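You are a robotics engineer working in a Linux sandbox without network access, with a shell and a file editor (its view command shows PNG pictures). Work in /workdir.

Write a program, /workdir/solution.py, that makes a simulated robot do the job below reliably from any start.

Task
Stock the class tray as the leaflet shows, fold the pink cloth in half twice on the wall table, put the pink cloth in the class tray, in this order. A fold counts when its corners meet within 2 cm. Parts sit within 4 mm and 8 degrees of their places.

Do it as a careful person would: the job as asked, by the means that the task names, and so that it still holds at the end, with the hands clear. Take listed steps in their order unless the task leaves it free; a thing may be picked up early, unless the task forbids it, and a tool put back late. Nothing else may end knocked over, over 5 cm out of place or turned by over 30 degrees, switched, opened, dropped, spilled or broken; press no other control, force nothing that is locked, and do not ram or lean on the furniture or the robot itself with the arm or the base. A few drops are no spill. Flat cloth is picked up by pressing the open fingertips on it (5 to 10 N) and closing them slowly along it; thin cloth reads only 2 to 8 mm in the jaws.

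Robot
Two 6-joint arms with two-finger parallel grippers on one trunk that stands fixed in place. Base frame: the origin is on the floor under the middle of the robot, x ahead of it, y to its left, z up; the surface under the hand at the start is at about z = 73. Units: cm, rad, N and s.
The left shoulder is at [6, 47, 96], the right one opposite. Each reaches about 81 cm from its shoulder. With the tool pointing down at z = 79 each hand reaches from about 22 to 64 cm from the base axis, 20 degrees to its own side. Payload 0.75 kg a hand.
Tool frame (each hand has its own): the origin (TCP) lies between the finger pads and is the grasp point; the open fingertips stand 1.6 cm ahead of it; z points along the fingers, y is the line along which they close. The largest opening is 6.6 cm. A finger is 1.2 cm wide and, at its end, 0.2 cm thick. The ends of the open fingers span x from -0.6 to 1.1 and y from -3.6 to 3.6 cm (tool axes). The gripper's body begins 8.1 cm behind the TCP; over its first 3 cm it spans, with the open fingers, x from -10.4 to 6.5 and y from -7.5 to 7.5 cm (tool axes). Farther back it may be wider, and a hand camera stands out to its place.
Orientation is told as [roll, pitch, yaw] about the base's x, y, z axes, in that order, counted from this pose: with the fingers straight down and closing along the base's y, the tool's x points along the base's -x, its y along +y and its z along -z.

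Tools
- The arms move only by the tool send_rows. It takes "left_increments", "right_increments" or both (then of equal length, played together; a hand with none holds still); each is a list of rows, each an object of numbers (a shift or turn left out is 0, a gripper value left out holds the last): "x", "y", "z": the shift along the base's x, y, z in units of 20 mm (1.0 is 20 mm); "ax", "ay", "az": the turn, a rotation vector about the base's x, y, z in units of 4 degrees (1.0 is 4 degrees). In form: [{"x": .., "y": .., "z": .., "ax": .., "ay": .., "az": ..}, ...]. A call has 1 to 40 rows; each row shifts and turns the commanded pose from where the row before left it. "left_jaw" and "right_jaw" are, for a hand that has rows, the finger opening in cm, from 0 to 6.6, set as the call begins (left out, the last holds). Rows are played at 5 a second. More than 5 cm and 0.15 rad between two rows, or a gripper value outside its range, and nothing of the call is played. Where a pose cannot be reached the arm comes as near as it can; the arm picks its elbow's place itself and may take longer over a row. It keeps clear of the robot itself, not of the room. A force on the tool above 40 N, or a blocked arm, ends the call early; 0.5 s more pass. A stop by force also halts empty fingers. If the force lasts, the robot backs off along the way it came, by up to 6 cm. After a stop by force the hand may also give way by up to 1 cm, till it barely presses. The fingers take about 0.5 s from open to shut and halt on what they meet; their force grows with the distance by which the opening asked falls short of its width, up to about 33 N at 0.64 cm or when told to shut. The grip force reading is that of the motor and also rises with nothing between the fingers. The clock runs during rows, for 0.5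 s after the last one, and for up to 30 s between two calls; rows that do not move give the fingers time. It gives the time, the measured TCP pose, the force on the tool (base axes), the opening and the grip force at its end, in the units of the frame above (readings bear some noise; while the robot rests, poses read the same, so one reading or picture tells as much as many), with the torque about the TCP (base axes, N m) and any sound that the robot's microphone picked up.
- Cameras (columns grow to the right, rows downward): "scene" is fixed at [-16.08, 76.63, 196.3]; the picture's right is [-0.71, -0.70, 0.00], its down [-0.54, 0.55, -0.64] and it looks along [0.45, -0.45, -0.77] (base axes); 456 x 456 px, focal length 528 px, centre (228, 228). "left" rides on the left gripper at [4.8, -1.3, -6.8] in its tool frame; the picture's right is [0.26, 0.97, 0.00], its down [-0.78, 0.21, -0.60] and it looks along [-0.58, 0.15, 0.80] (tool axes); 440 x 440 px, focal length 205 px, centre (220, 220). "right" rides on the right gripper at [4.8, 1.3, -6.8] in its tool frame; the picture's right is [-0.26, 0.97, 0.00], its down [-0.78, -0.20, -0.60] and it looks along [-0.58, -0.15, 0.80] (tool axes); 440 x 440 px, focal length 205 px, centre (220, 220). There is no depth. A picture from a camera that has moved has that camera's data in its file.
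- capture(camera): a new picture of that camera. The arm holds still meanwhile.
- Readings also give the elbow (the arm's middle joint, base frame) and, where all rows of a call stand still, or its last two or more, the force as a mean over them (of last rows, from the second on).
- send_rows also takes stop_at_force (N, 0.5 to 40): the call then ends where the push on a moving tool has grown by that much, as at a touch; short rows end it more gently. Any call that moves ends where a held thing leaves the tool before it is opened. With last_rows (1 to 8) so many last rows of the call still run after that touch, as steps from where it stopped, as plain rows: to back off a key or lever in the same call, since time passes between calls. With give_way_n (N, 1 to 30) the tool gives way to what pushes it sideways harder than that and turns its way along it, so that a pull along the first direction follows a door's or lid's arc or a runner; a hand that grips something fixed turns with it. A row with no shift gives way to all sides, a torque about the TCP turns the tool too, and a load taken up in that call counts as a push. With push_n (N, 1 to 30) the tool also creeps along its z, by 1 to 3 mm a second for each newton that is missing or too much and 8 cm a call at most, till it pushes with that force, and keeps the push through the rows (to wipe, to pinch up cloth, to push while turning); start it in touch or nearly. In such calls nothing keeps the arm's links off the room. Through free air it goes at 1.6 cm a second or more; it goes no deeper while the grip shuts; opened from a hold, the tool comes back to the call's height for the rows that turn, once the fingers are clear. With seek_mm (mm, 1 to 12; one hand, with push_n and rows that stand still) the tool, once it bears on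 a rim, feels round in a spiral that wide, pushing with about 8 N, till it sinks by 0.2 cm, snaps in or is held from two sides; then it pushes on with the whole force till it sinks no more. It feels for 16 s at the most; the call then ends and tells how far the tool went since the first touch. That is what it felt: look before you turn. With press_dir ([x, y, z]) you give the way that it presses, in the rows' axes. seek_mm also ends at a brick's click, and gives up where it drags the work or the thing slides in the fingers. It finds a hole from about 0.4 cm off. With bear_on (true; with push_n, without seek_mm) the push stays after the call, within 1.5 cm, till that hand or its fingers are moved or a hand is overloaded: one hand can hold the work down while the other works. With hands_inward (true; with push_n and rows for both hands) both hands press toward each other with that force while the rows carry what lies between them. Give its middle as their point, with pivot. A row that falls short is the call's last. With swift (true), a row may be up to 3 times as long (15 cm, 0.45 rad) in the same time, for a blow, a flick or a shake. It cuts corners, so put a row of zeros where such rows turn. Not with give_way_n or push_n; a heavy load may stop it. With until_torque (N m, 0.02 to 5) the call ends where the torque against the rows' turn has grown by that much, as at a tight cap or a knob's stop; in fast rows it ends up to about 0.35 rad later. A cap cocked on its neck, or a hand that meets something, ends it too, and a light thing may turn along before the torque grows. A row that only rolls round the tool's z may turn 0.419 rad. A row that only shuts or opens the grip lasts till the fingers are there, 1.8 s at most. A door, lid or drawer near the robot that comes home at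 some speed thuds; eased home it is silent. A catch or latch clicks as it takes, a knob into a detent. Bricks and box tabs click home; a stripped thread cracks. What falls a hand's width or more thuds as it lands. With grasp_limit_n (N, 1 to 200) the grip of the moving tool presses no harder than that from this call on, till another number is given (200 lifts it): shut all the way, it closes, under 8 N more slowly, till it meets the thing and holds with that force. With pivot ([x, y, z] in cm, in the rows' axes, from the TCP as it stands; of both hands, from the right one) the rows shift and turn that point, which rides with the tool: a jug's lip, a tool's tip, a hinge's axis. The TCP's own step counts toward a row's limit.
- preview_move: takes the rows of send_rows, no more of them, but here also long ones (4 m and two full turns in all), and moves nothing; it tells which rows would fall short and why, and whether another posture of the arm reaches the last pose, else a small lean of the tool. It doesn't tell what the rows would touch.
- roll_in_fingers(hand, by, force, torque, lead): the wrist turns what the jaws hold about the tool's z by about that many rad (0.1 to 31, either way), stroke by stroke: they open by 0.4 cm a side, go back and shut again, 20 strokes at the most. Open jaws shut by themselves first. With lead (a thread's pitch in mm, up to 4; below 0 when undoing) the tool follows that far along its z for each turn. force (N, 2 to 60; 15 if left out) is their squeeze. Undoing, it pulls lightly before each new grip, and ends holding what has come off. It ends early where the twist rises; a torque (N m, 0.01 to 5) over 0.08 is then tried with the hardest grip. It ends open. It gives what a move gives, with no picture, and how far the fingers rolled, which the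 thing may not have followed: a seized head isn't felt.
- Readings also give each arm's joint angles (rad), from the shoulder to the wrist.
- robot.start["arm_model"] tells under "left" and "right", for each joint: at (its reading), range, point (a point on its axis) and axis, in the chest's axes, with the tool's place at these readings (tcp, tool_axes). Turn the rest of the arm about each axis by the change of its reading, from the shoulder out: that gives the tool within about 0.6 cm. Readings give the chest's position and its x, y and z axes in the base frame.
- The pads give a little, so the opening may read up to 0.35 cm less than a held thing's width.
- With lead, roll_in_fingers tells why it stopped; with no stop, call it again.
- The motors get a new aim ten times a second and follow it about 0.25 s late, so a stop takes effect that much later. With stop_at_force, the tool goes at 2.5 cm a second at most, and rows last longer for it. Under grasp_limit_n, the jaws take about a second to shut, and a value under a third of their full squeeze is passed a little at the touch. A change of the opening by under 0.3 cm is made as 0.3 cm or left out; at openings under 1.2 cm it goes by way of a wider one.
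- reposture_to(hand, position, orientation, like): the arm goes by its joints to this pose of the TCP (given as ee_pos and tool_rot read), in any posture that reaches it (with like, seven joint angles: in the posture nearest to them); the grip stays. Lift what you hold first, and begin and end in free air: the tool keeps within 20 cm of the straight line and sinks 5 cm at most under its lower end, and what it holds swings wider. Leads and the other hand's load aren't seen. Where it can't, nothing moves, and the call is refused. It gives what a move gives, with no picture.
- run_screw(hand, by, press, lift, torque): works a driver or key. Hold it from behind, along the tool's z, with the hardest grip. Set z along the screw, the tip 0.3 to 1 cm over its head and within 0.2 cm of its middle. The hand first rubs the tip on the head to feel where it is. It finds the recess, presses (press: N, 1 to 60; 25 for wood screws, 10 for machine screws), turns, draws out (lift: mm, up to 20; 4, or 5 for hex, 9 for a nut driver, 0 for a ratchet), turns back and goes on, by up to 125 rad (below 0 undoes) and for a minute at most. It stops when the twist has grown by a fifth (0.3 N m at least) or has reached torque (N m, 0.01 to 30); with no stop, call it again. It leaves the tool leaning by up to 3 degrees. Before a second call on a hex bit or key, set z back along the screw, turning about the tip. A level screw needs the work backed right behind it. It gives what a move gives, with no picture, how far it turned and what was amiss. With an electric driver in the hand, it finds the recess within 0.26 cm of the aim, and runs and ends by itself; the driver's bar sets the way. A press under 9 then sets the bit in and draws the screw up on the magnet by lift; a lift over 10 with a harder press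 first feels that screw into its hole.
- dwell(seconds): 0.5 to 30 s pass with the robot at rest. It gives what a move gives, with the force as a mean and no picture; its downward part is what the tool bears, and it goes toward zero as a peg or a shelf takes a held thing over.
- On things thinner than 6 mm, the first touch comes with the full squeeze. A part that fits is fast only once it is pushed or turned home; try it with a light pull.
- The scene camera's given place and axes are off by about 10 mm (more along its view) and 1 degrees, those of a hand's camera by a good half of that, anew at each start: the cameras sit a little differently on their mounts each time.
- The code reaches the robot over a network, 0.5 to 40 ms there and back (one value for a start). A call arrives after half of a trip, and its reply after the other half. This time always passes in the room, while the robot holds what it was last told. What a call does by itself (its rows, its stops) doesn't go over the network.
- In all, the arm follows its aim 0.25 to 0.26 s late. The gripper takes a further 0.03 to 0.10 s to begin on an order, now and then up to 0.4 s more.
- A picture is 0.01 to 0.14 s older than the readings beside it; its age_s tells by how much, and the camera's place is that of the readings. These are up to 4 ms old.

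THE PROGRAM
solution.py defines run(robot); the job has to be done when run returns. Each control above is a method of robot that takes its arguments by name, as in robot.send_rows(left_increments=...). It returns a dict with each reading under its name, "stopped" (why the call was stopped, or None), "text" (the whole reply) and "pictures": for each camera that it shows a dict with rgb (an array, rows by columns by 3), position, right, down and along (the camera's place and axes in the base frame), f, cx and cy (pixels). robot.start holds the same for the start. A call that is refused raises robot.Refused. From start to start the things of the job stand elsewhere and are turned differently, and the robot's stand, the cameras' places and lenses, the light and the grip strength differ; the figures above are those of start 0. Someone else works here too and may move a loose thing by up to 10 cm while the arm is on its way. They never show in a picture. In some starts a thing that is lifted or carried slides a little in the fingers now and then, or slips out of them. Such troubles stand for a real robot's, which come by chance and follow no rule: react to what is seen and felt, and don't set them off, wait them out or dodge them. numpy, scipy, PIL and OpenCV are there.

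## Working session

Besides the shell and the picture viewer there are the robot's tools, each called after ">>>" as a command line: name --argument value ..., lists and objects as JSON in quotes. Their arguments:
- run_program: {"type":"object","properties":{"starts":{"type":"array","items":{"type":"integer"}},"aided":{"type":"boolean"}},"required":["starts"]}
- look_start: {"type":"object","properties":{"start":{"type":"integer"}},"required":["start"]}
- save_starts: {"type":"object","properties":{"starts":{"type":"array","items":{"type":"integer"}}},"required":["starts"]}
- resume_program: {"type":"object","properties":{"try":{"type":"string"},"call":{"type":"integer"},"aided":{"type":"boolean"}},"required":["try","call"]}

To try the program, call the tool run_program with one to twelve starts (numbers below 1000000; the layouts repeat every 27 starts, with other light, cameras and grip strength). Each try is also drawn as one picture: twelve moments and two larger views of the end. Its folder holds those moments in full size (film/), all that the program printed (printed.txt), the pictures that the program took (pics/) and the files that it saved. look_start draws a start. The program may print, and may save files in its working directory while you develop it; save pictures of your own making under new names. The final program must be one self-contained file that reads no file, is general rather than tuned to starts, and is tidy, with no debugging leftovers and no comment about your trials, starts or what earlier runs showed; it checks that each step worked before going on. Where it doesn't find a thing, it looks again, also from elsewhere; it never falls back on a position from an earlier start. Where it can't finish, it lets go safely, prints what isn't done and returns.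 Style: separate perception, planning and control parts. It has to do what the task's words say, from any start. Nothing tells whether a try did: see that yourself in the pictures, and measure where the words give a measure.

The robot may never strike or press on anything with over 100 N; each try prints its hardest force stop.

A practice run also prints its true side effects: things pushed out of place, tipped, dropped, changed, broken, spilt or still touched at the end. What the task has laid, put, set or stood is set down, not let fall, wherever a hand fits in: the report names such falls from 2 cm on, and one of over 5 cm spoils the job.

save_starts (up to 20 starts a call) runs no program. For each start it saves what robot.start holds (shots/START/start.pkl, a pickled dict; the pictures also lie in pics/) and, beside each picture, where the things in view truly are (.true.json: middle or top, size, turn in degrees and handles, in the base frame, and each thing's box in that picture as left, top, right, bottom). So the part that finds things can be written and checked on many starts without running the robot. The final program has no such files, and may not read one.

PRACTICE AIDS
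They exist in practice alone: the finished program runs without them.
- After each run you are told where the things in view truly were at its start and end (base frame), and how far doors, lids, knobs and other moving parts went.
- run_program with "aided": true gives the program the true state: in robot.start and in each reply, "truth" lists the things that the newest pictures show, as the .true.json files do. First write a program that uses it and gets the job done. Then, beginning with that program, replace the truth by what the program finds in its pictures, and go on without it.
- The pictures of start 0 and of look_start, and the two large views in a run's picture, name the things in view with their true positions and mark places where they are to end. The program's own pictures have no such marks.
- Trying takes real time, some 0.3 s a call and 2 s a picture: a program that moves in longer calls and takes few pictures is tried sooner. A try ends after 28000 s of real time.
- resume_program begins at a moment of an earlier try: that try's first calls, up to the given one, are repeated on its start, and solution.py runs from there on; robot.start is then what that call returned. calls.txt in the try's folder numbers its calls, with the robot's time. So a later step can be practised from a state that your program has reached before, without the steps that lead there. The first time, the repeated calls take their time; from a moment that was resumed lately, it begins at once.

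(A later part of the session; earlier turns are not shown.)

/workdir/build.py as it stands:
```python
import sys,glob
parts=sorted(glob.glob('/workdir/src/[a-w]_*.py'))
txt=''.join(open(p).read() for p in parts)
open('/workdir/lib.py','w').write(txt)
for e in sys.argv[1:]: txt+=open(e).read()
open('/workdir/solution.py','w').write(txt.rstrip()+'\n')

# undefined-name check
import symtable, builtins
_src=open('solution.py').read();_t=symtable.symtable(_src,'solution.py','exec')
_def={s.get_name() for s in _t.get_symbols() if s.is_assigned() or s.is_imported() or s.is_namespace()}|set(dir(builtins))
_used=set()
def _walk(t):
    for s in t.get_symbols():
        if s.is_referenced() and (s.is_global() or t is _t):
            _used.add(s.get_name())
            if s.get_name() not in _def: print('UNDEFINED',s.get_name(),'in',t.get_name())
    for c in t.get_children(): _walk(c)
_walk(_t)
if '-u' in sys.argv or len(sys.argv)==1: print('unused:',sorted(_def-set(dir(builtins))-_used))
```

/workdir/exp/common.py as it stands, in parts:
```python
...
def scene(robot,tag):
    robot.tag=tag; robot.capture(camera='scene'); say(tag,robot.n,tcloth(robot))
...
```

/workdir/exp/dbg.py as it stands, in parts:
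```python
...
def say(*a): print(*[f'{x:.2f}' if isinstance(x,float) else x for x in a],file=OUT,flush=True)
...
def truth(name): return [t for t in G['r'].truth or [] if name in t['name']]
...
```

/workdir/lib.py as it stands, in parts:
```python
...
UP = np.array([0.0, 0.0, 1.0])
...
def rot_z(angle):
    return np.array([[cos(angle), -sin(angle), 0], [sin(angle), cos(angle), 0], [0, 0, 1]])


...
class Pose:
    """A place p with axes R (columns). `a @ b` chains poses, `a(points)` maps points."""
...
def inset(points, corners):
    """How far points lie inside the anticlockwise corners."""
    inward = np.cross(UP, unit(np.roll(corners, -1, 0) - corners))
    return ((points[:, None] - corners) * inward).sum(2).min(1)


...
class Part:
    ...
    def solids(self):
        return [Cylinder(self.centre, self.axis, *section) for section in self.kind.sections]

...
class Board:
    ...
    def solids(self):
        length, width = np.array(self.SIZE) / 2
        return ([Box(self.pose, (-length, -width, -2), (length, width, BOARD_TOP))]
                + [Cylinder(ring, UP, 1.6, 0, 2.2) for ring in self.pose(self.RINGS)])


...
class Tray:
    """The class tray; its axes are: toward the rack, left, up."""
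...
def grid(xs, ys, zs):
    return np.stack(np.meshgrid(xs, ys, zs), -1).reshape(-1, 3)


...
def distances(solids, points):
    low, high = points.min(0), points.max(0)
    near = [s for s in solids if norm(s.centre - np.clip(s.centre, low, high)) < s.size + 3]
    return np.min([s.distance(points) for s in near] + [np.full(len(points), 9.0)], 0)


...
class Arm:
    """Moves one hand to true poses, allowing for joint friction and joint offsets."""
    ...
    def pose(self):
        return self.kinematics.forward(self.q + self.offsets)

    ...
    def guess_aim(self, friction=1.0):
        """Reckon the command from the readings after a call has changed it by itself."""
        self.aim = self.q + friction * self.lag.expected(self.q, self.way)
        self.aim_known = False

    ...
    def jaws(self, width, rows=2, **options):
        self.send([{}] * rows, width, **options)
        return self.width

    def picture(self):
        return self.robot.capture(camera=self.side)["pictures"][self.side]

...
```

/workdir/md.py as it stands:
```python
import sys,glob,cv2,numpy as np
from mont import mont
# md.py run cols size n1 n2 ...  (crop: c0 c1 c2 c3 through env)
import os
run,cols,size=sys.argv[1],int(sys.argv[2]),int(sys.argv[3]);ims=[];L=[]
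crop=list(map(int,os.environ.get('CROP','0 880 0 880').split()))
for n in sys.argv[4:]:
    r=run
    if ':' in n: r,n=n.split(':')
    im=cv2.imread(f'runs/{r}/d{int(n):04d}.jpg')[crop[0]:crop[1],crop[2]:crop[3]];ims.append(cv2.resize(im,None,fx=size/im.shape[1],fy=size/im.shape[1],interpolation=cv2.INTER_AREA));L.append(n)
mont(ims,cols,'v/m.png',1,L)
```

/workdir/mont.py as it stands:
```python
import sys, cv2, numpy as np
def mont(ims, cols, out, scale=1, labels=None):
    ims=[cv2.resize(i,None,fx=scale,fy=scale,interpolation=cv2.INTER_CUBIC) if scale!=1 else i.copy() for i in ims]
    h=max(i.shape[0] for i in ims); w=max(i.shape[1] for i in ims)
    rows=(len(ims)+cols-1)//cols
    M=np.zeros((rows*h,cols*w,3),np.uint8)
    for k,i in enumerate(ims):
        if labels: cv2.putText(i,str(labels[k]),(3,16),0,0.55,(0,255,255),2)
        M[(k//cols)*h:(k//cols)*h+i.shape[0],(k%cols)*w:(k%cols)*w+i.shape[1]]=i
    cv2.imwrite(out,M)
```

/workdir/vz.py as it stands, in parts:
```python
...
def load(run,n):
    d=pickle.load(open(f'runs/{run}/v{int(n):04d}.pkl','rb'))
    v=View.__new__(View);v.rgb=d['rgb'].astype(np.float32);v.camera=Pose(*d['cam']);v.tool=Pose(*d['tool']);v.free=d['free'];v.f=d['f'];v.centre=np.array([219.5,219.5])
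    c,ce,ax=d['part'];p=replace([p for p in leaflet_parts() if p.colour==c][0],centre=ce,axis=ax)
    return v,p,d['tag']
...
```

>>> resume_program --try "052_start6" --call 149 --aided true

```text
start 6: the program ran to its end; ended at 230 s after 12 calls; force stops 0; side effects: class spool0 is still touched; class cloth is still touched; picture: runs/053_start6/film.png
truly, at the start (base frame, cm): class tray middle [54.1, -35.1, 76.4], turned 96.0 degrees; ribbon spool middle [31.1, 22.8, 74.2], turned 25.0 degrees; ribbon spool middle [40.9, 46.0, 74.2], turned -35.0 degrees; ribbon spool middle [30.4, 37.5, 74.3], turned -5.0 degrees; ribbon spool middle [69.5, 35.1, 73.9], turned -56.0 degrees; ribbon spool middle [54.4, 47.5, 73.9], turned -151.0 degrees; stamen tube middle [44.8, 29.5, 77.0], turned 24.0 degrees; stamen tube middle [66.1, 31.8, 73.8], turned 87.0 degrees; stamen tube middle [53.5, 26.3, 77.0], turned -6.0 degrees; stamen tube middle [44.4, 35.8, 77.0], turned -97.0 degrees; tint pot middle [32.3, 30.1, 75.7], turned -103.0 degrees; tint pot middle [68.1, 42.4, 75.1], turned -100.0 degrees; pink cloth middle [45.7, 1.5, 73.1], its own corners [[31.8, 18.0, 73.1], [31.7, -15.2, 73.1], [59.4, -14.6, 73.1], [59.6, 17.5, 73.1]], 98% lying open; wall table top [51.0, 0.0, 73.0], turned -90.0 degrees; class tray top [59.8, -34.5, 73.5], turned 96.0 degrees; parts board middle [47.2, 34.5, 74.1], turned -90.0 degrees
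truly, at the end (base frame, cm): class tray middle [54.1, -35.1, 76.4], turned 96.0 degrees; ribbon spool middle [34.4, -1.3, 76.1], turned 67.0 degrees; ribbon spool middle [40.9, 46.0, 74.2], turned -35.0 degrees; ribbon spool middle [30.4, 37.5, 74.3], turned -5.0 degrees; ribbon spool middle [69.5, 35.1, 73.9], turned -56.0 degrees; ribbon spool middle [54.4, 47.5, 73.9], turned -151.0 degrees; stamen tube middle [44.8, 29.5, 77.0], turned 24.0 degrees; stamen tube middle [66.1, 31.8, 73.8], turned 87.0 degrees; stamen tube middle [53.5, 26.3, 77.0], turned -6.0 degrees; stamen tube middle [44.4, 35.8, 77.0], turned -97.0 degrees; tint pot middle [39.9, -34.5, 75.9], turned 0.0 degrees; pink cloth middle [46.4, -0.1, 73.5], its own corners [[30.7, 12.7, 73.1], [32.8, -15.8, 73.2], [60.5, -15.4, 73.1], [58.0, 17.8, 73.1]], 92% lying open; wall table top [51.0, 0.0, 73.0], turned -90.0 degrees; class tray top [59.8, -34.5, 73.5], turned 96.0 degrees; parts board middle [47.2, 34.5, 74.1], turned -90.0 degrees; leaflet middle [68.1, 1.4, 87.7], turned -88.0 degrees
```

```bash
cd /workdir && cat runs/053_start6/out.txt; python -c "
import cv2;from mont import mont
mont([cv2.imread(f'runs/053_start6/x{k}{s}.png') for s in('left','right') for k in range(4)],4,'v/m.png',1)"
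```

```text
[35.19  0.29 75.33] 4.41 [([35.4, -0.1, 73.9], 1)]
[34.91  0.01 75.56] 4.41 [([35.1, -0.4, 74.2], 2)]
[34.52 -0.41 75.71] 4.41 [([34.7, -0.9, 74.3], 3)]
[34.22 -0.79 77.42] 4.41 [([34.4, -1.3, 76.1], 5)]
end 12 230.10 18.82 0.59
```

View /workdir/v/m.png

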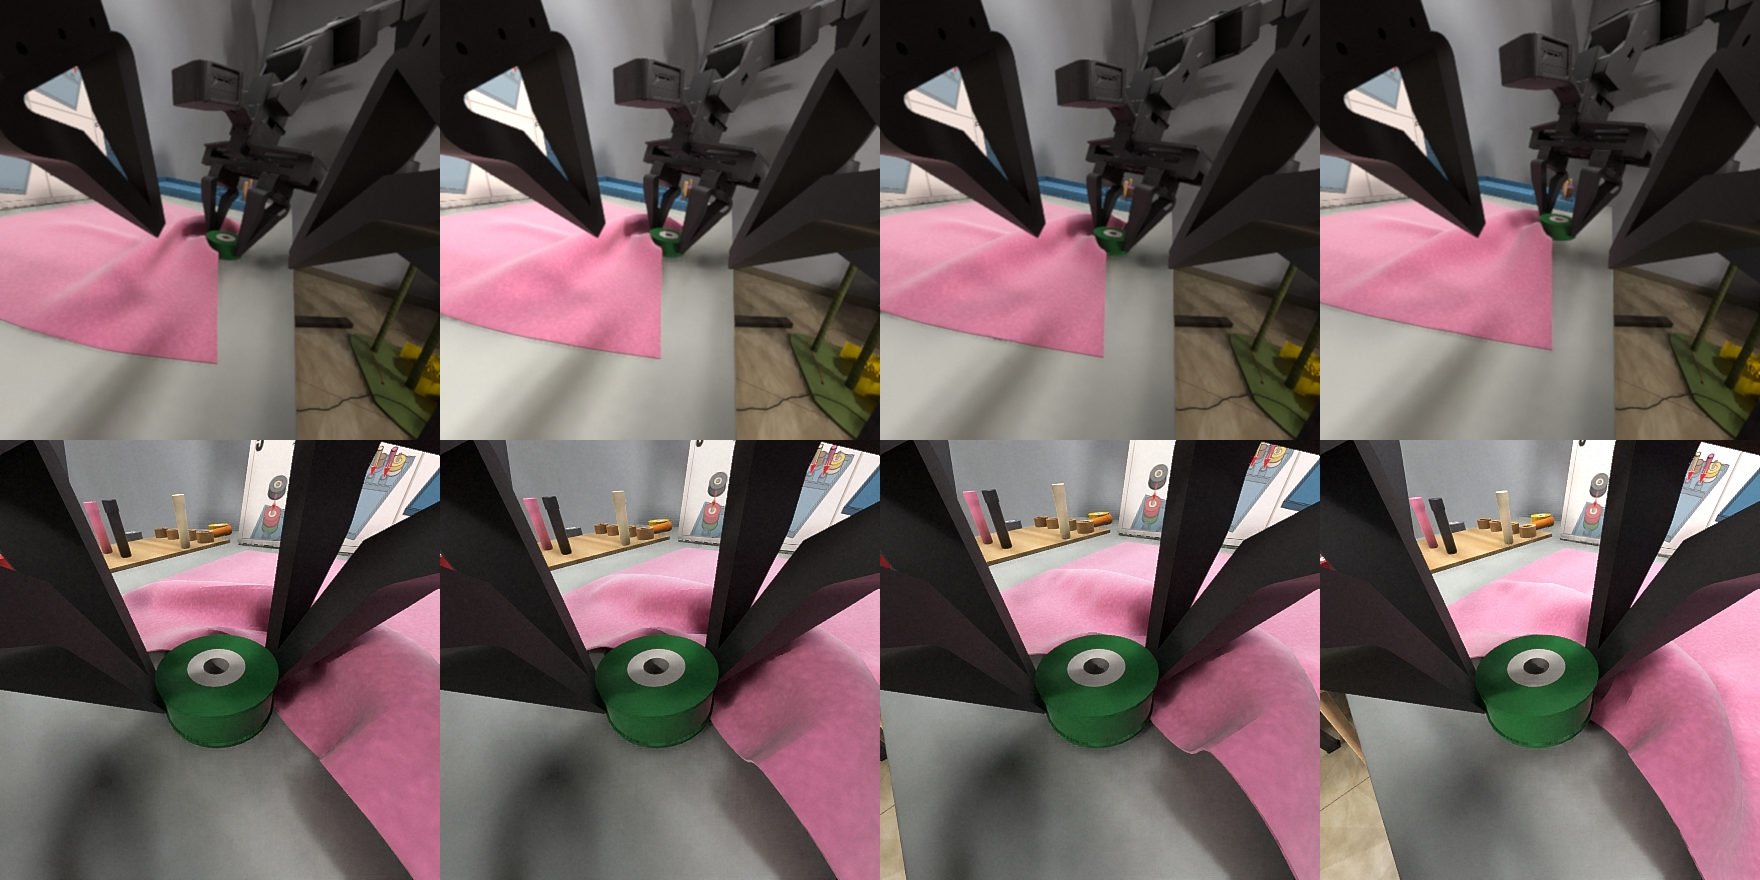

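```bash
cd /workdir && ls shots | tr '\n' ' '; ls shots/0 shots/0/pics | head -20; python - <<'E'
import json,glob
print(open(glob.glob('/workdir/shots/0/pics/*scene.true.json')[0]).read()[:700])
E
```

```text
0 1 10 11 12 13 14 15 16 17 18 19 2 20 21 22 23 24 25 26 27 28 29 3 30 4 5 6 7 8 9 shots/0:
pics
start.pkl

shots/0/pics:
000_left.json
000_left.png
000_left.true.json
000_right.json
000_right.png
000_right.true.json
000_scene.json
000_scene.png
000_scene.true.json
{"time_s": 0.0, "things": [{"name": "class tray", "centre": [53.4, -29.7, 76.4], "size": [23.0, 35.0, 6.8], "yaw": -93.0, "tilt": 0, "foot_top_z": [73.0, 79.8], "box": [232, 136, 354, 230]}, {"name": "ribbon spool", "centre": [43.7, 37.9, 74.5], "size": [4.6, 4.4, 1.8], "yaw": 152.0, "tilt": 0, "foot_top_z": [73.6, 75.4], "box": [145, 318, 164, 338]}, {"name": "ribbon spool", "centre": [48.1, 51.1, 74.2], "size": [4.6, 4.4, 1.8], "yaw": -62.0, "tilt": 8, "foot_top_z": [72.9, 75.5], "box": [93, 341, 113, 361]}, {"name": "ribbon spool", "centre": [45.3, 25.8, 73.9], "size": [4.6, 4.4, 1.8], "yaw": 90.0, "tilt": 0, "foot_top_z": [73.0, 74.8], "box": [176, 288, 193, 306]}, {"name": "ribbon spool
```

```bash
cd /workdir && cat > t16.py <<'E'
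import json,glob
from lib import *
np.set_printoptions(precision=1,suppress=True,linewidth=170)
def T(no): return json.load(open(f'shots/{no}/pics/000_scene.true.json'))['things']
def seg(p,a,b):
    t=np.clip((p-a)@(b-a)/((b-a)@(b-a)),0,1);return norm(p-(a+t[:,None]*(b-a)),axis=1)
for no in range(27):
    th=T(no);g=lambda n,k:[t for t in th if t['name']==n and k in t]
    c=np.array(g('pink cloth','corners')[0]['corners']);c[:,2]=0
    tb=g('wall table','top')[0]['top'] if g('wall table','top') else [t for t in th if 'table' in t['name']][0]
    tr=g('class tray','centre')[0];tray=Tray(Pose([*tr['centre'][:2],73],rot_z(radians(tr['yaw']+90))))
    P=grid(np.arange(tb[0]-23.75+1.4,60,.25),np.arange(-40,40,.25),[0.])
    if np.cross(c[1]-c[0],c[2]-c[1])[2]<0: c=c[::-1]
    d=np.min([seg(P,c[k],c[(k+1)%4]) for k in range(4)],0)*(inset(P,c)<0)
    ok=(d>2.6)&(distances(tray.solids(),P+74*UP)>4.0)
    far=np.maximum(norm(P[:,:2]-[6,47],axis=1),norm(P[:,:2]-[6,-47],axis=1))+1e3*~ok
    i=np.argmin(far);near=c[np.argsort(c[:,0])[:2]];near=near[np.argsort(near[:,1])]
    print(no,tb[:2],'gap front',near[:,0]-tb[0]+23.75,'y',near[:,1],'back',tb[0]+11-np.sort(c[:,0])[2:],'spot',P[i,:2],f'{far[i]:.1f}')
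E
python t16.py
```

```text
0 [56.0, 5.0] gap front [2.8 3.1] y [-13.7  19.5] back [4.4 3.8] spot [33.6 21.5] 73.9
1 [56.0, 5.0] gap front [6.2 4.6] y [-13.7  19.6] back [2.2 0.7] spot [33.6  0. ] 54.5
2 [56.0, 10.0] gap front [1.6 3.5] y [-7.5 25.7] back [5.4 3.4] spot [ 33.6 -10.2] 63.6
3 [51.1, 5.0] gap front [5.9 2.6] y [-14.1  19. ] back [4.3 1.4] spot [28.8  0. ] 52.2
4 [56.0, 5.0] gap front [1.9 2.2] y [-8.5 24.7] back [5.2 4.7] spot [ 33.6 -11.2] 64.5Traceback (most recent call last):
  File "/workdir/t16.py", line 10, in <module>
    tb=g('wall table','top')[0]['top'] if g('wall table','top') else [t for t in th if 'table' in t['name']][0]
                                                                     ~~~~~~~~~~~~~~~~~~~~~~~~~~~~~~~~~~~~~~~^^^
IndexError: list index out of range
```

```bash
cd /workdir && python - <<'E'
s=open('t16.py').read()
s=s.replace("def T(no): return json.load(open(f'shots/{no}/pics/000_scene.true.json'))['things']","def T(no): return sum([json.load(open(f))['things'] for f in sorted(glob.glob(f'shots/{no}/pics/*.true.json'))[::-1]],[])")
s=s.replace("tb=g('wall table','top')[0]['top'] if g('wall table','top') else [t for t in th if 'table' in t['name']][0]","tb=g('wall table','top')[0]['top'] if g('wall table','top') else None\n    if tb is None: print(no,'no table',c[:,:2].ravel());continue")
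open('t16.py','w').write(s)
E
python t16.py
```

```text
0 [56.0, 5.0] gap front [2.8 3.1] y [-13.7  19.5] back [4.4 3.8] spot [33.6 21.5] 73.9
1 [56.0, 5.0] gap front [6.2 4.6] y [-13.7  19.6] back [2.2 0.7] spot [33.6  0. ] 54.5
2 [56.0, 10.0] gap front [1.6 3.5] y [-7.5 25.7] back [5.4 3.4] spot [ 33.6 -10.2] 63.6
3 [51.1, 5.0] gap front [5.9 2.6] y [-14.1  19. ] back [4.3 1.4] spot [28.8  0. ] 52.2
4 [56.0, 5.0] gap front [1.9 2.2] y [-8.5 24.7] back [5.2 4.7] spot [ 33.6 -11.2] 64.5
5 no table [32.8 -5.3 60.4 -4.7 60.6 27.4 32.8 27.9]
6 [51.0, 0.0] gap front [4.4 4.6] y [-15.2  18. ] back [2.6 2.4] spot [28.6  0. ] 52.2
7 [51.1, 10.0] gap front [1.4 0.8] y [-6.6 26.6] back [6.1 5.6] spot [28.8 -9.2] 60.7
8 [51.0, 0.0] gap front [4.4 2.6] y [-20.3  12.9] back [4.3 2.7] spot [ 28.6 -12.2] 63.4
9 [56.1, 5.0] gap front [0.1 0.4] y [-15.4  17.8] back [6.9 6.5] spot [ 33.8 -18. ] 70.7
10 no table [ 62.6 -23.   66.1   8.9  38.4  12.2  35.  -20.8]
11 [51.1, 10.0] gap front [4.4 1.6] y [-9.1 24. ] back [5.3 2.8] spot [28.8 -4. ] 55.8
12 [51.0, 0.0] gap front [1.9 2.6] y [-16.6  16.6] back [5.2 4.4] spot [28.6 19. ] 69.8
13 [51.0, 0.0] gap front [1.6 1.9] y [-19.4  13.8] back [5.5 5.1] spot [28.6 16.5] 67.4
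14 [56.0, 5.0] gap front [4.5 4.5] y [-10.2  23.1] back [2.6 2.4] spot [33.6  0. ] 54.5
15 no table [ 37.4 -15.2  64.9 -12.   62.   20.   34.2  17.8]
16 no table [ 36.7 -10.2  64.4  -9.6  64.6  22.5  36.8  23.1]
17 [56.1, 5.0] gap front [4.1 1.4] y [-16.   17.1] back [5.6 3.1] spot [ 33.8 -14.5] 67.5
18 [56.1, 5.0] gap front [1.  2.9] y [-13.   20.2] back [6.1 4.1] spot [33.8 22.5] 74.8
19 [51.0, 10.0] gap front [0.2 1.4] y [-4.9 28.3] back [6.8 5.6] spot [28.6 -7.8] 59.3
20 no table [ 59.7 -19.7  64.9  12.   37.5  16.9  32.3 -15.9]
21 [51.0, 0.0] gap front [4.8 1.4] y [-13.9  19.2] back [5.6 2.5] spot [28.6 -6.8] 58.3
22 [51.1, 10.0] gap front [3.8 4. ] y [-7.7 25.5] back [3.2 2.9] spot [28.8 -8.8] 60.2
23 [56.1, 15.0] gap front [4.5 5. ] y [-5.  28.2] back [2.5 1.9] spot [33.8  0. ] 54.6
24 [56.0, 5.0] gap front [4.5 4.5] y [-10.2  23.1] back [2.6 2.4] spot [33.6  0. ] 54.5
25 [51.0, -5.0] gap front [4.4 4.6] y [-20.2  13. ] back [2.6 2.4] spot [28.6  0. ] 52.2
26 [56.1, 5.0] gap front [0.9 0. ] y [-15.8  17.4] back [6.9 6.3] spot [ 33.8 -18.5] 71.1
```

```bash
cd /workdir && cat > exp/x1.py <<'E'
def go(robot):
    L,R=Arm(robot,'left'),Arm(robot,'right');R.guess_aim()
    def rep(tag):
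        p=R.picture();cv2.imwrite(f'x{robot.n}.png',p['rgb'][::-1,::-1,::-1])
        say(tag,R.pose.p,R.width,R.reply['right_gripper_force'],R.force,[(t['centre'],t.get('tilt'),t['yaw']) for t in truth('spool') if abs(t['centre'][1])<5],truth('cloth')[0]['corners'][0][:2])
    rep('before')
    for lim in (4,8,12,200):
        R.jaws(0,8,grasp_limit_n=lim);rep(f'shut {lim}')
        R.jaws(6.6,3);rep('open')
E
python build.py exp/dbg.py exp/x1.py
```

```text
(no output)
```

>>> resume_program --try "052_start6" --call 148 --aided true

```text
start 6: the program ran to its end; ended at 243 s after 17 calls; force stops 0; side effects: class cloth is still touched; picture: runs/054_start6/film.png
truly, at the start (base frame, cm): class tray middle [54.1, -35.1, 76.4], turned 96.0 degrees; ribbon spool middle [31.1, 22.8, 74.2], turned 25.0 degrees; ribbon spool middle [40.9, 46.0, 74.2], turned -35.0 degrees; ribbon spool middle [30.4, 37.5, 74.3], turned -5.0 degrees; ribbon spool middle [69.5, 35.1, 73.9], turned -56.0 degrees; ribbon spool middle [54.4, 47.5, 73.9], turned -151.0 degrees; stamen tube middle [44.8, 29.5, 77.0], turned 24.0 degrees; stamen tube middle [66.1, 31.8, 73.8], turned 87.0 degrees; stamen tube middle [53.5, 26.3, 77.0], turned -6.0 degrees; stamen tube middle [44.4, 35.8, 77.0], turned -97.0 degrees; tint pot middle [32.3, 30.1, 75.7], turned -103.0 degrees; tint pot middle [68.1, 42.4, 75.1], turned -100.0 degrees; pink cloth middle [45.7, 1.5, 73.1], its own corners [[31.8, 18.0, 73.1], [31.7, -15.2, 73.1], [59.4, -14.6, 73.1], [59.6, 17.5, 73.1]], 98% lying open; wall table top [51.0, 0.0, 73.0], turned -90.0 degrees; class tray top [59.8, -34.5, 73.5], turned 96.0 degrees; parts board middle [47.2, 34.5, 74.1], turned -90.0 degrees
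truly, at the end (base frame, cm): class tray middle [54.1, -35.1, 76.4], turned 96.0 degrees; ribbon spool middle [35.2, 0.0, 74.0], turned 64.0 degrees; ribbon spool middle [40.9, 46.0, 74.2], turned -35.0 degrees; ribbon spool middle [30.4, 37.5, 74.3], turned -5.0 degrees; ribbon spool middle [69.5, 35.1, 73.9], turned -56.0 degrees; ribbon spool middle [54.4, 47.5, 73.9], turned -151.0 degrees; stamen tube middle [44.8, 29.5, 77.0], turned 24.0 degrees; stamen tube middle [66.1, 31.8, 73.8], turned 87.0 degrees; stamen tube middle [53.5, 26.3, 77.0], turned -6.0 degrees; stamen tube middle [44.4, 35.8, 77.0], turned -97.0 degrees; tint pot middle [40.5, -38.8, 75.9], turned 91.0 degrees; tint pot middle [39.9, -34.5, 75.9], turned 0.0 degrees; pink cloth middle [44.7, 1.7, 73.1], its own corners [[31.4, 19.0, 73.1], [30.0, -14.4, 73.1], [57.7, -15.2, 73.1], [59.2, 17.5, 73.1]], 100% lying open; wall table top [51.0, 0.0, 73.0], turned -90.0 degrees; class tray top [59.8, -34.5, 73.5], turned 96.0 degrees; parts board middle [47.2, 34.5, 74.1], turned -90.0 degrees
```

```bash
cd /workdir && cat runs/054_start6/out.txt
```

```text
before [35.34  0.3  75.43] 6.59 0.00 [0.4 2.  4.9] [([35.6, -0.2, 74.0], 0, 66.0)] [31.7, -15.2]
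shut 4 [35.22  0.22 75.15] 4.45 6.30 [1.4 1.2 3.5] [([35.6, -0.1, 74.0], 0, 66.0)] [31.2, -14.9]
open [35.19  0.22 75.15] 6.59 0.10 [-2.2 -4.6  0.8] [([35.4, 0.0, 74.0], 0, 66.0)] [58.2, -14.9]
shut 8 [35.25  0.24 75.16] 4.45 5.50 [1.4 2.1 0.9] [([35.6, -0.1, 74.0], 0, 66.0)] [58.2, -14.9]
open [35.21  0.26 75.16] 6.59 0.20 [1.7 1.7 0.6] [([35.3, 0.1, 74.0], 0, 66.0)] [57.8, -15.0]
shut 12 [35.21  0.23 75.15] 4.41 9.60 [2.1 2.6 0.7] [([35.5, -0.1, 74.0], 0, 66.0)] [57.8, -15.1]
open [35.24  0.31 75.17] 6.59 0.10 [2.8 4.2 1.1] [([35.2, 0.0, 74.0], 0, 65.0)] [57.7, -15.1]
shut 200 [35.19  0.27 75.15] 4.37 33.40 [3.2 4.7 0.2] [([35.4, -0.2, 74.0], 0, 66.0)] [57.8, -15.2]
open [35.21  0.35 75.16] 6.55 0.10 [2.4 4.  0.7] [([35.2, 0.0, 74.0], 0, 64.0)] [57.7, -15.2]
end 17 242.60 46.38 0.45
```

```bash
cd /workdir && awk '/insert green/{f=1} f{print; n++} n>62{exit}' runs/052_start11/out.txt | cut -c1-130
```

```text
insert green spool cost 5.8 lean 30 az 60 open 6.6
  149 held [ 62.98 -18.42  82.58] fit 0.96 0.07 [ 0.32 -0.01  1.21] t-e [ 0.02 -0.38 -0.68] 1
    REL spool [-0.08  0.08  0.34] [49.4, -26.6] -91.00 0.95
insert green spool cost 6.2 lean 30 az 60 open 6.6
  miss [-0.02  0.16  0.86] lean 0.56 tray 0.95
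  PECK spool -0.03 [ 0.27  0.2  -0.43] blocked [12.5  4.5  7.1]
  miss [ 0.27  0.2  -0.43] lean 3.03 tray 0.95
  152 held [ 62.73 -18.74  82.13] fit 0.96 0.01 [ 0.32 -0.01  1.22] t-e [ 0.07 -0.36 -0.63] 1
    REL spool [-0.06  0.01  0.37] [49.6, -26.4] -91.00 0.98
  miss [-0.42 -0.29  0.48] lean 0.47 tray 0.98
  154 held [ 63.09 -18.34  82.49] fit 0.97 0.00 [ 0.32 -0.01  1.22] t-e [ 0.01 -0.36 -0.69] 1
    REL spool [-0.11  0.02  0.33] [49.6, -26.4] -91.00 0.98
  miss [-0.05  0.09  0.75] lean 0.86 tray 0.98
  PECK spool -0.03 [ 0.37  0.14 -0.33] blocked [12.8  3.4  6. ]
  miss [ 0.37  0.14 -0.33] lean 3.70 tray 0.98
  157 held [ 62.9  -18.61  82.27] fit 0.94 0.01 [ 0.31 -0.01  1.22] t-e [ 0.1  -0.39 -0.67] 1
    REL spool [-0.06 -0.03  0.31] [49.8, -26.3] -91.00 0.93
  miss [-0.37 -0.26  0.61] lean 0.59 tray 0.93
  159 held [ 63.12 -18.43  82.39] fit 0.96 0.00 [ 0.31 -0.01  1.22] t-e [ 0.08 -0.37 -0.69] 0
    REL spool [-0.08 -0.01  0.34] [49.8, -26.3] -91.00 0.96
  miss [-0.17 -0.04  0.63] lean 0.49 tray 0.96
  PECK spool -0.15 [ 0.32  0.17 -0.42] blocked [12.7  2.3  5.9]
  miss [ 0.32  0.17 -0.42] lean 3.54 tray 0.96
  162 held [ 63.32 -18.44  82.55] fit 0.95 0.00 [ 0.31 -0.01  1.22] t-e [ 0.08 -0.36 -0.75] 0
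    REL spool [-0.05 -0.03  0.29] [49.9, -26.2] -91.00 0.97
  miss [-0.14 -0.12  0.83] lean 0.19 tray 0.97
  PECK spool 0.10 [ 0.53  0.24 -0.32] blocked [12.7  3.5  5.3]
  miss [ 0.53  0.24 -0.32] lean 4.09 tray 0.97
  165 held [ 63.4  -18.44  82.38] fit 0.95 0.00 [ 0.31 -0.01  1.22] t-e [ 0.1  -0.36 -0.68] 1
    REL spool [-0.04  0.01  0.31] [50.0, -26.2] -91.00 0.97
  miss [-0.14 -0.16  0.71] lean 0.50 tray 0.97
  PECK spool -0.25 [ 0.27  0.07 -0.43] blocked [11.7  2.9  5.1]
  miss [ 0.27  0.07 -0.43] lean 2.45 tray 0.97
  168 held [ 63.66 -18.28  82.34] fit 0.96 0.01 [ 0.32 -0.01  1.22] t-e [ 0.04 -0.42 -0.74] 0
    REL spool [-0.04 -0.08  0.27] [50.1, -26.1] -91.00 0.96
  miss [-0.01 -0.09  0.62] lean 0.10 tray 0.96
  PECK spool 0.20 [ 0.7   0.31 -0.27] blocked [12.7  3.3  3.8]
  miss [ 0.7   0.31 -0.27] lean 3.87 tray 0.96
  171 held [ 63.78 -18.2   83.07] fit 0.95 0.00 [ 0.32 -0.    1.22] t-e [ 0.12 -0.4  -0.67] 1
    REL spool [ 0.05 -0.09  0.34] [50.2, -26.0] -91.00 0.91
  miss [ 0.01 -0.04  1.36] lean 0.69 tray 0.91
  173 held [ 63.8  -18.17  82.69] fit 0.96 0.00 [ 0.32 -0.01  1.22] t-e [ 0.1  -0.33 -0.69] 1
    REL spool [ 0.05 -0.02  0.32] [50.2, -26.0] -91.00 0.93
  miss [-0.02 -0.05  1.01] lean 1.19 tray 0.93
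  PECK spool -0.03 [ 0.36  0.16 -0.39] blocked [12.1  3.5  4. ]
  miss [ 0.36  0.16 -0.39] lean 5.36 tray 0.93
  176 held [ 63.83 -18.2   82.69] fit 0.95 0.00 [ 0.32 -0.    1.22] t-e [ 0.07 -0.4  -0.69] 0
    REL spool [ 0.04 -0.1   0.34] [50.5, -25.8] -91.00 0.94
  miss [-0.32 -0.25  0.96] lean 0.24 tray 0.94
  178 held [ 64.26 -17.93  82.88] fit 0.97 0.01 [ 0.32 -0.    1.21] t-e [ 0.14 -0.37 -0.68] 2
    REL spool [ 0.12 -0.06  0.32] [50.5, -25.8] -91.00 0.93
  miss [0.14 0.01 1.21] lean 1.82 tray 0.93
  PECK spool -0.03 [ 0.27  0.16 -0.37] blocked [10.5  4.5  6. ]
  182 held [38.66 -0.08 76.47] fit 0.97 0.02 [ 0.32 -0.01  1.23] t-e [ 0.24 -0.02 -0.57] 0
  down [0.33 0.34 0.65] [4.  2.5 4.8]
pick right green spool [39.12  0.32 74.02] [-0.  0.  1.] cost 7.5 lean 30 az 80 open 6.6
  190 sight [39.09  0.24 74.5 ] fit 0.96 t-e [ 0.21  0.06 -0.5 ] 0
  192 sight [39.1   0.28 74.5 ] fit 0.93 t-e [ 0.2   0.02 -0.5 ] 0
  at [0.01 0.02 0.01]
  width 4.38 33.30
insert green spool cost 6.8 lean 30 az 60 open 5.4
  199 held [ 64.2  -17.77  82.41] fit 0.95 0.03 [ 0.4  -0.    1.19] t-e [-0.   -0.43 -0.71] 0
    REL spool [ 0.01 -0.13  0.31] [50.7, -25.7] -91.00 0.96
```

```bash
cd /workdir && awk '/insert black/{f=1} f{print; n++} n>78{exit}' runs/052_start7/out.txt | cut -c1-130; echo; grep -B3 PECK runs/052_start11/out.txt | grep tube | cut -c1-100
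```

```text
insert black tube cost 0.2 lean 23 az 39 open 3.9
  653 held [ 61.86 -20.71  85.14] fit 0.69 0.12 [0.96 0.03 2.82] t-e [0.34 0.61 0.06] 1
    REL tube [-0.07 -0.16  0.36] [54.1, -26.7] -91.00 0.82
insert black tube cost 0.2 lean 23 az 11 open 3.9
  655 held [ 62.11 -20.61  85.16] fit 0.82 0.04 [0.99 0.05 2.79] t-e [0.29 0.71 0.04] 1
    REL tube [-0.05 -0.08  0.4 ] [54.1, -26.7] -91.00 0.84
insert black tube cost 0.2 lean 23 az 11 open 3.9
  miss [-0.02  0.11  5.67] lean 0.21 tray 0.84
  657 held [ 61.64 -21.19  79.96] fit 0.71 0.06 [0.96 0.01 2.84] t-e [0.26 0.79 0.14] 3
    REL tube [-0.1   0.05  0.49] [54.1, -26.7] -91.00 0.84
  miss [-0.55 -0.57  0.46] lean 1.46 tray 0.84
  659 held [ 61.63 -20.93  80.1 ] fit 0.69 0.04 [0.99 0.02 2.81] t-e [0.27 0.73 0.1 ] 3
    REL tube [-0.11 -0.03  0.48] [54.1, -26.7] -91.00 0.81
  miss [-0.53 -0.28  0.58] lean 1.39 tray 0.81
  661 held [ 61.8  -20.77  80.44] fit 0.65 0.05 [ 1.02 -0.01  2.79] t-e [0.3  0.77 0.06] 2
    REL tube [-0.07  0.02  0.46] [54.1, -26.7] -91.00 0.86
  miss [-0.36 -0.1   0.88] lean 0.97 tray 0.86
  663 held [ 61.65 -20.79  80.23] fit 0.74 0.22 [1.18 0.   2.63] t-e [ 0.55  0.79 -0.03] 2
    REL tube [0.18 0.03 0.36] [54.1, -26.7] -91.00 0.88
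  PECK tube -0.03 [-0.14 -0.09 -1.25] IN [10.2  6.5 -0.9]
  lower [-0.18 -0.02  0.34] [2.1 1.4 4.9]
  lower [-0.18 -0.05  0.21] [-5.1 -1.5  3.8]
  669 seated [ 62.19 -20.75  77.16] fit 0.51 [ 0.17 -0.03 -0.14] 0.47 t-e [0.31 0.85 0.04] 0
    REL tube [-0.04  0.06  0.45] [54.1, -26.7] -91.00 0.84
DONE black tube 669 940.60 [[[29.4, -7.1, 73.1], [56.9, -5.6, 73.1], [56.0, 26.7, 73.1], [28.1, 26.5, 73.1]]]
pick left orange tube [39.14 56.33 76.25] [ 0.   -0.02  1.  ] cost 0.5 lean 15 az -17 open 3.9
  671 sight [39.2  56.26 76.36] fit 0.64 t-e [-1.    0.24  0.04] 0
  673 sight [39.23 56.23 76.29] fit 0.68 t-e [-1.03  0.27  0.11] 0
  at [-0.04  0.14 -0.02]
  width 1.66 24.60
  679 held [32.64  0.17 78.91] fit 0.60 0.11 [ 0.62 -0.03  3.01] t-e [-0.34  0.33 -0.01] 2
  down [-0.03  0.04  0.21] [ 3.6 -7.3 -0.6]
pick right orange tube [32.7   0.26 76.52] [-0.  0.  1.] cost 0.2 lean 25 az 60 open 3.9
  686 sight [32.46  0.67 76.38] fit 0.74 t-e [-0.06 -0.07  0.12] 1
  688 sight [32.46  0.7  76.37] fit 0.75 t-e [-0.06 -0.1   0.13] 1
  at [-0.04 -0.07  0.09]
  width 1.66 24.80
insert orange tube cost 0.1 lean 24 az 40 open 3.9
  695 held [ 62.1  -25.13  85.05] fit 0.75 0.28 [ 1.09 -0.    3.09] t-e [0.3  0.63 0.15] 0
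    REL tube [-0.2  -0.18  0.41] [54.1, -26.7] -91.00 0.83
insert orange tube cost 0.0 lean 25 az 29 open 3.9
  miss [0.17 0.21 5.69] lean 0.68 tray 0.83
  697 held [ 61.29 -25.37  79.97] fit 0.84 0.04 [ 1.07 -0.02  3.12] t-e [0.21 0.57 0.23] 1
    REL tube [-0.22 -0.18  0.47] [54.1, -26.7] -91.00 0.86
  miss [-0.79 -0.15  0.6 ] lean 2.29 tray 0.86
  699 held [ 61.37 -25.37  79.66] fit 0.85 0.03 [ 1.05 -0.02  3.15] t-e [0.23 0.57 0.24] 1
    REL tube [-0.21 -0.17  0.5 ] [54.1, -26.7] -91.00 0.81
  miss [-0.68 -0.12  0.26] lean 1.61 tray 0.81
  701 held [ 61.78 -25.35  80.46] fit 0.76 0.02 [ 1.06 -0.03  3.15] t-e [0.22 0.55 0.24] 1
    REL tube [-0.22 -0.2   0.52] [54.1, -26.7] -91.00 0.82
  miss [-0.27 -0.1   1.04] lean 1.83 tray 0.82
  703 held [ 61.59 -25.3   80.03] fit 0.79 0.05 [ 1.03 -0.01  3.18] t-e [0.21 0.5  0.17] 1
    REL tube [-0.25 -0.26  0.44] [54.1, -26.7] -91.00 0.82
  PECK tube -0.03 [ 0.25  0.34 -0.06] blocked [11.   2.9  7.7]
  miss [ 0.25  0.34 -0.06] lean 2.38 tray 0.82
  706 held [ 61.41 -25.4   79.93] fit 0.71 0.07 [ 1.08 -0.05  3.15] t-e [-0.01  0.5   0.27] 6
    REL tube [-0.46 -0.25  0.52] [54.1, -26.7] -91.00 0.87
  miss [-0.61 -0.14  0.52] lean 1.16 tray 0.87
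  708 held [ 61.59 -25.27  80.08] fit 0.76 0.03 [ 1.11 -0.05  3.13] t-e [0.01 0.47 0.22] 5
    REL tube [-0.42 -0.26  0.54] [54.1, -26.7] -91.00 0.89
  miss [-0.43 -0.05  0.62] lean 0.98 tray 0.89
  710 held [ 61.96 -25.12  80.37] fit 0.76 0.04 [ 1.08 -0.05  3.16] t-e [0.04 0.42 0.23] 5
    REL tube [-0.41 -0.33  0.52] [54.1, -26.7] -91.00 0.87
  miss [0.03 0.16 0.96] lean 0.26 tray 0.87
  PECK tube -0.03 [ 0.59  0.38 -0.08] blocked [10.6  4.   6. ]
  miss [ 0.59  0.38 -0.08] lean 3.73 tray 0.87
  713 held [ 61.37 -25.55  80.44] fit 0.80 0.61 [1.54 0.01 2.76] t-e [0.33 0.65 0.16] 10
    REL tube [-0.13 -0.1   0.41] [54.1, -26.7] -91.00 0.86
  miss [-1.07 -0.68  1.11] lean 11.11 tray 0.86
  715 held [ 62.07 -25.05  80.38] fit 0.83 0.05 [1.51 0.04 2.79] t-e [0.23 0.55 0.12] 1
    REL tube [-0.21 -0.09  0.43] [54.1, -26.7] -91.00 0.93
  miss [0.13 0.18 0.96] lean 0.62 tray 0.93
  717 held [ 61.86 -25.08  80.31] fit 0.81 0.01 [1.51 0.04 2.8 ] t-e [0.24 0.58 0.09] 1
    REL tube [-0.22 -0.08  0.42] [54.1, -26.7] -91.00 0.90
  miss [-0.11  0.2   0.84] lean 0.91 tray 0.90
  719 held [ 61.73 -25.05  80.29] fit 0.82 0.00 [1.51 0.03 2.8 ] t-e [0.27 0.55 0.11] 2
    REL tube [-0.21 -0.11  0.46] [54.1, -26.7] -91.00 0.90
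  PECK tube -0.15 [0.1  0.54 0.08] blocked [6.9 1.5 5.5]
  miss [0.1  0.54 0.08] lean 6.17 tray 0.90

    REL tube [-0.06 -0.07  0.46] [50.6, -25.5] -91.00 0.57
  PECK tube -0.03 [ 0.15  0.01 -0.91] IN [8.6 2.5 0.5]
    REL tube [-0.01 -0.05  0.43] [50.6, -25.5] -91.00 0.65
  PECK tube -0.03 [ 0.22  0.13 -0.85] IN [8.8 2.6 0.1]
    REL tube [-0.03 -0.03  0.32] [50.6, -25.5] -91.00 0.55
  PECK tube -0.03 [ 0.11  0.05 -0.93] IN [ 9.3  2.5 -0.3]
    REL tube [-0.26 -0.22  0.5 ] [50.6, -25.5] -91.00 0.66
  PECK tube -0.03 [ 0.17  0.1  -0.91] IN [9.3 2.  1.5]
```

```bash
cd /workdir && cat > t17.py <<'E'
import re,sys,glob,numpy as np
np.set_printoptions(precision=2,suppress=True,linewidth=170)
vec=lambda s:[np.array(list(map(float,m.split()))) for m in re.findall(r'\[([-\d. ]+)\]',s)]
R={}
for f in sorted(glob.glob(f'runs/{sys.argv[1]}_start*/out.txt')):
    L=open(f).read().split('\n');st=f.split('/')[1][4:]
    for a,b in zip(L,L[1:]):
        if 'REL' in b and float(b.split()[-1])>.4:
            k=b.split()[1];tag=a.split()[1];v=vec(b)[0]
            if abs(v).max()>1: continue
            if abs(float(b.split()[-2])-96)<20: v=v*[-1,-1,1]
            R.setdefault((k,tag),{}).setdefault(st,[]).append(v)
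            if tag=='seated': R.setdefault((k,'seat-place'),{}).setdefault(st,[]).append(vec(a)[1])
for k,d in sorted(R.items()):
    m=np.array([np.mean(v,0) for v in d.values()]);print(k,m.mean(0),'sd',np.vstack([np.array(v) for v in d.values()]).std(0),' '.join(f'{s[5:]}:{np.mean(v,0)}' for s,v in d.items()))
E
python t17.py 052
```

```text
('pot', 'held') [-0.1  -0.05  0.46] sd [0.14 0.13 0.08] 0:[-0.05  0.12  0.39] 1:[-0.18 -0.2   0.41] 11:[-0.2  -0.08  0.49] 3:[-0.16 -0.08  0.46] 6:[ 0.11 -0.    0.54] 7:[-0.14 -0.05  0.46]
('pot', 'seat-place') [ 0.   -0.02 -0.1 ] sd [0.06 0.03 0.02] 0:[-0.04 -0.02 -0.1 ] 1:[-0.04 -0.01 -0.1 ] 11:[ 0.05  0.01 -0.11] 3:[ 0.08 -0.02 -0.08] 6:[-0.06 -0.01 -0.12] 7:[ 0.   -0.04 -0.08]
('pot', 'seated') [-0.01 -0.02  0.4 ] sd [0.05 0.09 0.02] 0:[-0.06 -0.02  0.41] 1:[ 0.03 -0.01  0.4 ] 11:[-0.01  0.08  0.41] 3:[ 0.01 -0.08  0.38] 6:[ 0.02 -0.15  0.42] 7:[-0.02  0.04  0.38]
('spool', 'held') [-0.02 -0.02  0.31] sd [0.07 0.08 0.04] 0:[-0.    0.03  0.32] 1:[-0.12 -0.02  0.29] 11:[-0.02 -0.06  0.32] 3:[-0.02  0.    0.28] 6:[ 0.07 -0.11  0.36] 7:[-0.03  0.04  0.29]
('spool', 'seat-place') [-0.   -0.03  0.05] sd [0.02 0.03 0.03] 0:[ 0.01 -0.06  0.05] 11:[ 0.02 -0.02  0.04] 3:[-0.01  0.    0.08] 6:[-0.02 -0.04  0.01] 7:[-0.02 -0.02  0.08]
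('spool', 'seated') [ 0.03 -0.01  0.25] sd [0.06 0.07 0.03] 0:[-0.02  0.06  0.25] 11:[-0.   -0.07  0.26] 3:[0.08 0.01 0.22] 6:[ 0.13 -0.09  0.29] 7:[-0.03  0.07  0.21]
('tube', 'held') [-0.12 -0.11  0.42] sd [0.15 0.11 0.06] 11:[-0.1  -0.12  0.4 ] 7:[-0.14 -0.1   0.44]
('tube', 'seat-place') [ 0.07 -0.03 -0.09] sd [0.06 0.03 0.04] 11:[ 0.03 -0.02 -0.07] 7:[ 0.12 -0.04 -0.1 ]
('tube', 'seated') [0.01 0.02 0.39] sd [0.03 0.05 0.04] 11:[0.03 0.01 0.37] 7:[0.   0.03 0.41]
```

```bash
cd /workdir && awk '/DONE orange/{f=1} f{print; n++} n>62{exit}' runs/052_start7/out.txt | cut -c1-150; grep -B4 STOP runs/052_start6/out.txt | head -12 | cut -c1-150
```

```text
DONE orange tube 733 1005.20 [[[29.4, -7.1, 73.1], [56.9, -5.6, 73.1], [56.0, 26.7, 73.1], [28.1, 26.5, 73.1]]]
pick left cream tube [52.71 40.9  76.83] [ 0.   -0.01  1.  ] cost 0.2 lean 20 az -8 open 3.9
  735 sight [52.78 40.89 76.96] fit 0.57 t-e [-0.88  0.41  0.04] 0
  737 sight [52.72 40.87 77.07] fit 0.59 t-e [-0.82  0.43 -0.07] 0
  at [-0.06  0.07  0.  ]
  width 1.66 25.20
  743 held [32.54  0.24 78.82] fit 0.62 0.17 [ 0.83 -0.08  3.03] t-e [-0.24  0.46 -0.12] 2
  down [-0.11  0.05  0.31] [ 4.  -6.2 -1. ]
pick right cream tube [32.62  0.26 76.52] [ 0. -0.  1.] cost 0.2 lean 25 az 60 open 3.9
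  751 sight [31.54 -0.79 75.88] fit 0.63 t-e [0.86 1.49 0.62] 1
pick right cream tube [31.54 -0.79 75.88] [0.04 0.02 1.  ] cost 0.2 lean 23 az 63 open 3.9
  754 sight [31.55 -0.84 75.82] fit 0.76 t-e [0.85 1.54 0.68] 1
  756 sight [31.57 -0.63 75.72] fit 0.64 t-e [0.83 1.33 0.78] 1
  at [3.16 0.15 2.1 ]
  width 0.00 20.00
TROUBLE 760 cream tube the fingers missed the cream tube
  searched cream tube [31.54 -0.79 75.88] [27.69 -3.2  73.34]
pick left cream tube [27.69 -3.2  73.34] [-0.95 -0.31 -0.04] cost 12.5 lean 20 az -134 open 3.9
  776 sight [26.85 -1.71 73.51] fit 0.40 t-e [1.65 0.81 0.29] 92
pick left cream tube [26.86 -1.71 73.65] [-0.95 -0.32 -0.  ] cost 11.7 lean 10 az -161 open 3.9
  778 sight [28.29 -1.27 73.26] fit 0.54 t-e [0.21 0.37 0.54] 92
pick left cream tube [28.4  -1.21 73.5 ] [-0.94 -0.33 -0.03] cost 11.8 lean 9 az -161 open 3.9
  780 sight [28.5  -1.2  73.52] fit 0.76 t-e [0.   0.3  0.28] 92
  782 sight [28.29 -1.26 73.25] fit 0.65 t-e [0.21 0.36 0.55] 92
  at [-0.02 -0.15  0.2 ]
  width 1.48 25.10
  790 held [32.5   0.36 76.49] fit 0.68 0.28 [0.64 0.08 1.67] t-e [-0.4   0.24  0.51] 96
  down [0.08 0.09 0.36] [ 5.4 -6.8  0. ]
pick right cream tube [32.81  0.35 74.01] [-1.  0. -0.] cost 10.8 lean 10 az -0 open 3.9
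  797 sight [32.81  0.35 74.01] fit 0.69 t-e [-0.71  0.65 -0.11] 90
TROUBLE 797 cream tube the cream tube is not where it was
  searched cream tube [32.81  0.35 74.01] [32.35  0.65 73.97]
pick right cream tube [32.35  0.65 73.97] [-1.   -0.   -0.02] cost 10.8 lean 11 az 0 open 3.9
  811 sight [32.35  0.65 73.97] fit 0.64 t-e [-0.25  0.35 -0.07] 90
TROUBLE 811 cream tube the cream tube is not where it was
  searched cream tube [32.35  0.65 73.97] [32.34  0.64 73.99]
pick left cream tube [32.34  0.64 73.99] [-1.   -0.   -0.02] cost 10.8 lean 11 az 0 open 3.9
  821 sight [32.22  0.7  73.74] fit 0.73 t-e [-0.12  0.3   0.16] 90
pick left cream tube [32.2   0.7  73.75] [1.   0.01 0.02] cost 10.8 lean 1 az 0 open 3.9
  824 sight [32.41  0.78 73.79] fit 0.84 t-e [-0.31  0.22  0.11] 90
  826 sight [32.43  0.78 73.79] fit 0.79 t-e [-0.33  0.22  0.11] 90
  at [ 0.16 -0.07  0.12]
  width 1.48 22.70
  835 held [32.9   0.32 76.88] fit 0.62 0.50 [0.81 0.06 0.8 ] t-e [0.   0.28 0.12] 96
  down [-0.03  0.08  0.21] [ 5.5 -7.7 -0.5]
pick right cream tube [32.68  0.35 74.01] [-1.  0. -0.] cost 10.8 lean 10 az -0 open 3.9
  843 sight [32.68  0.35 74.01] fit 0.79 t-e [-0.18  0.25 -0.11] 88
TROUBLE 843 cream tube the cream tube is not where it was
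  searched cream tube [32.68  0.35 74.01] [32.7   0.33 74.08]
pick left cream tube [32.7   0.33 74.08] [-1.   -0.04  0.03] cost 10.8 lean 8 az 2 open 3.9
  855 sight [32.6   0.36 73.82] fit 0.84 t-e [-0.1   0.24  0.08] 88
  857 sight [32.52  0.37 73.9 ] fit 0.77 t-e [-0.02  0.23 -0.  ] 88
  at [ 0.06 -0.02  0.15]
  width 1.48 22.60
  865 held [32.91  0.42 76.86] fit 0.75 0.69 [ 0.9  -0.03  0.72] t-e [-0.01  0.18  0.04] 85
  down [ 0.46 -0.29  0.52] [ 2.5 -8.8  3.1]
pick right cream tube [33.17 -0.05 74.01] [-1.  0. -0.] cost 10.8 lean 10 az -0 open 3.9
  875 sight [33.17 -0.05 74.01] fit 0.77 t-e [-0.27  1.05 -0.01] 87
TROUBLE 875 cream tube the cream tube is not where it was
  searched cream tube [33.17 -0.05 74.01] None
  searched cream tube [39.8 -0.4 73. ] None
STOP 896 stopped in row 6 (right hand): the force on the tool passed its limit at 40 N (the readings are from after the stop); the commanded pose is n
FAILED cream tube the left hand was stopped on its way
  searched black tube [ 39. -10.  73.] None
  searched black tube [39. 10. 73.] None
  searched black tube [ 61. -10.  73.] None
  searched black tube [61. 10. 73.] None
STOP 961 stopped in row 11 (right hand): the arm was blocked; the commanded pose is now the measured one
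--
  down [ 2.08 -2.15  0.98] [ 3.9 -2.2 10.8]
pick right orange tube [37.79 -2.14 74.01] [-0.77 -0.64  0.  ] cost 3.3 lean 41 az 28 open 3.9
  984 sight [37.79 -2.14 74.01] fit 0.69 t-e [-0.79  2.04 -0.11] 90
TROUBLE 984 orange tube the orange tube is not where it was
STOP 989 stopped in row 2 (right hand): the arm was blocked (arm near the robot's body); the commanded pose is now the measured one
--
```

```bash
cd /workdir && python md.py 052_start7 4 450 143 751 754 756 778 797 811 843
```

```text
(no output)
```

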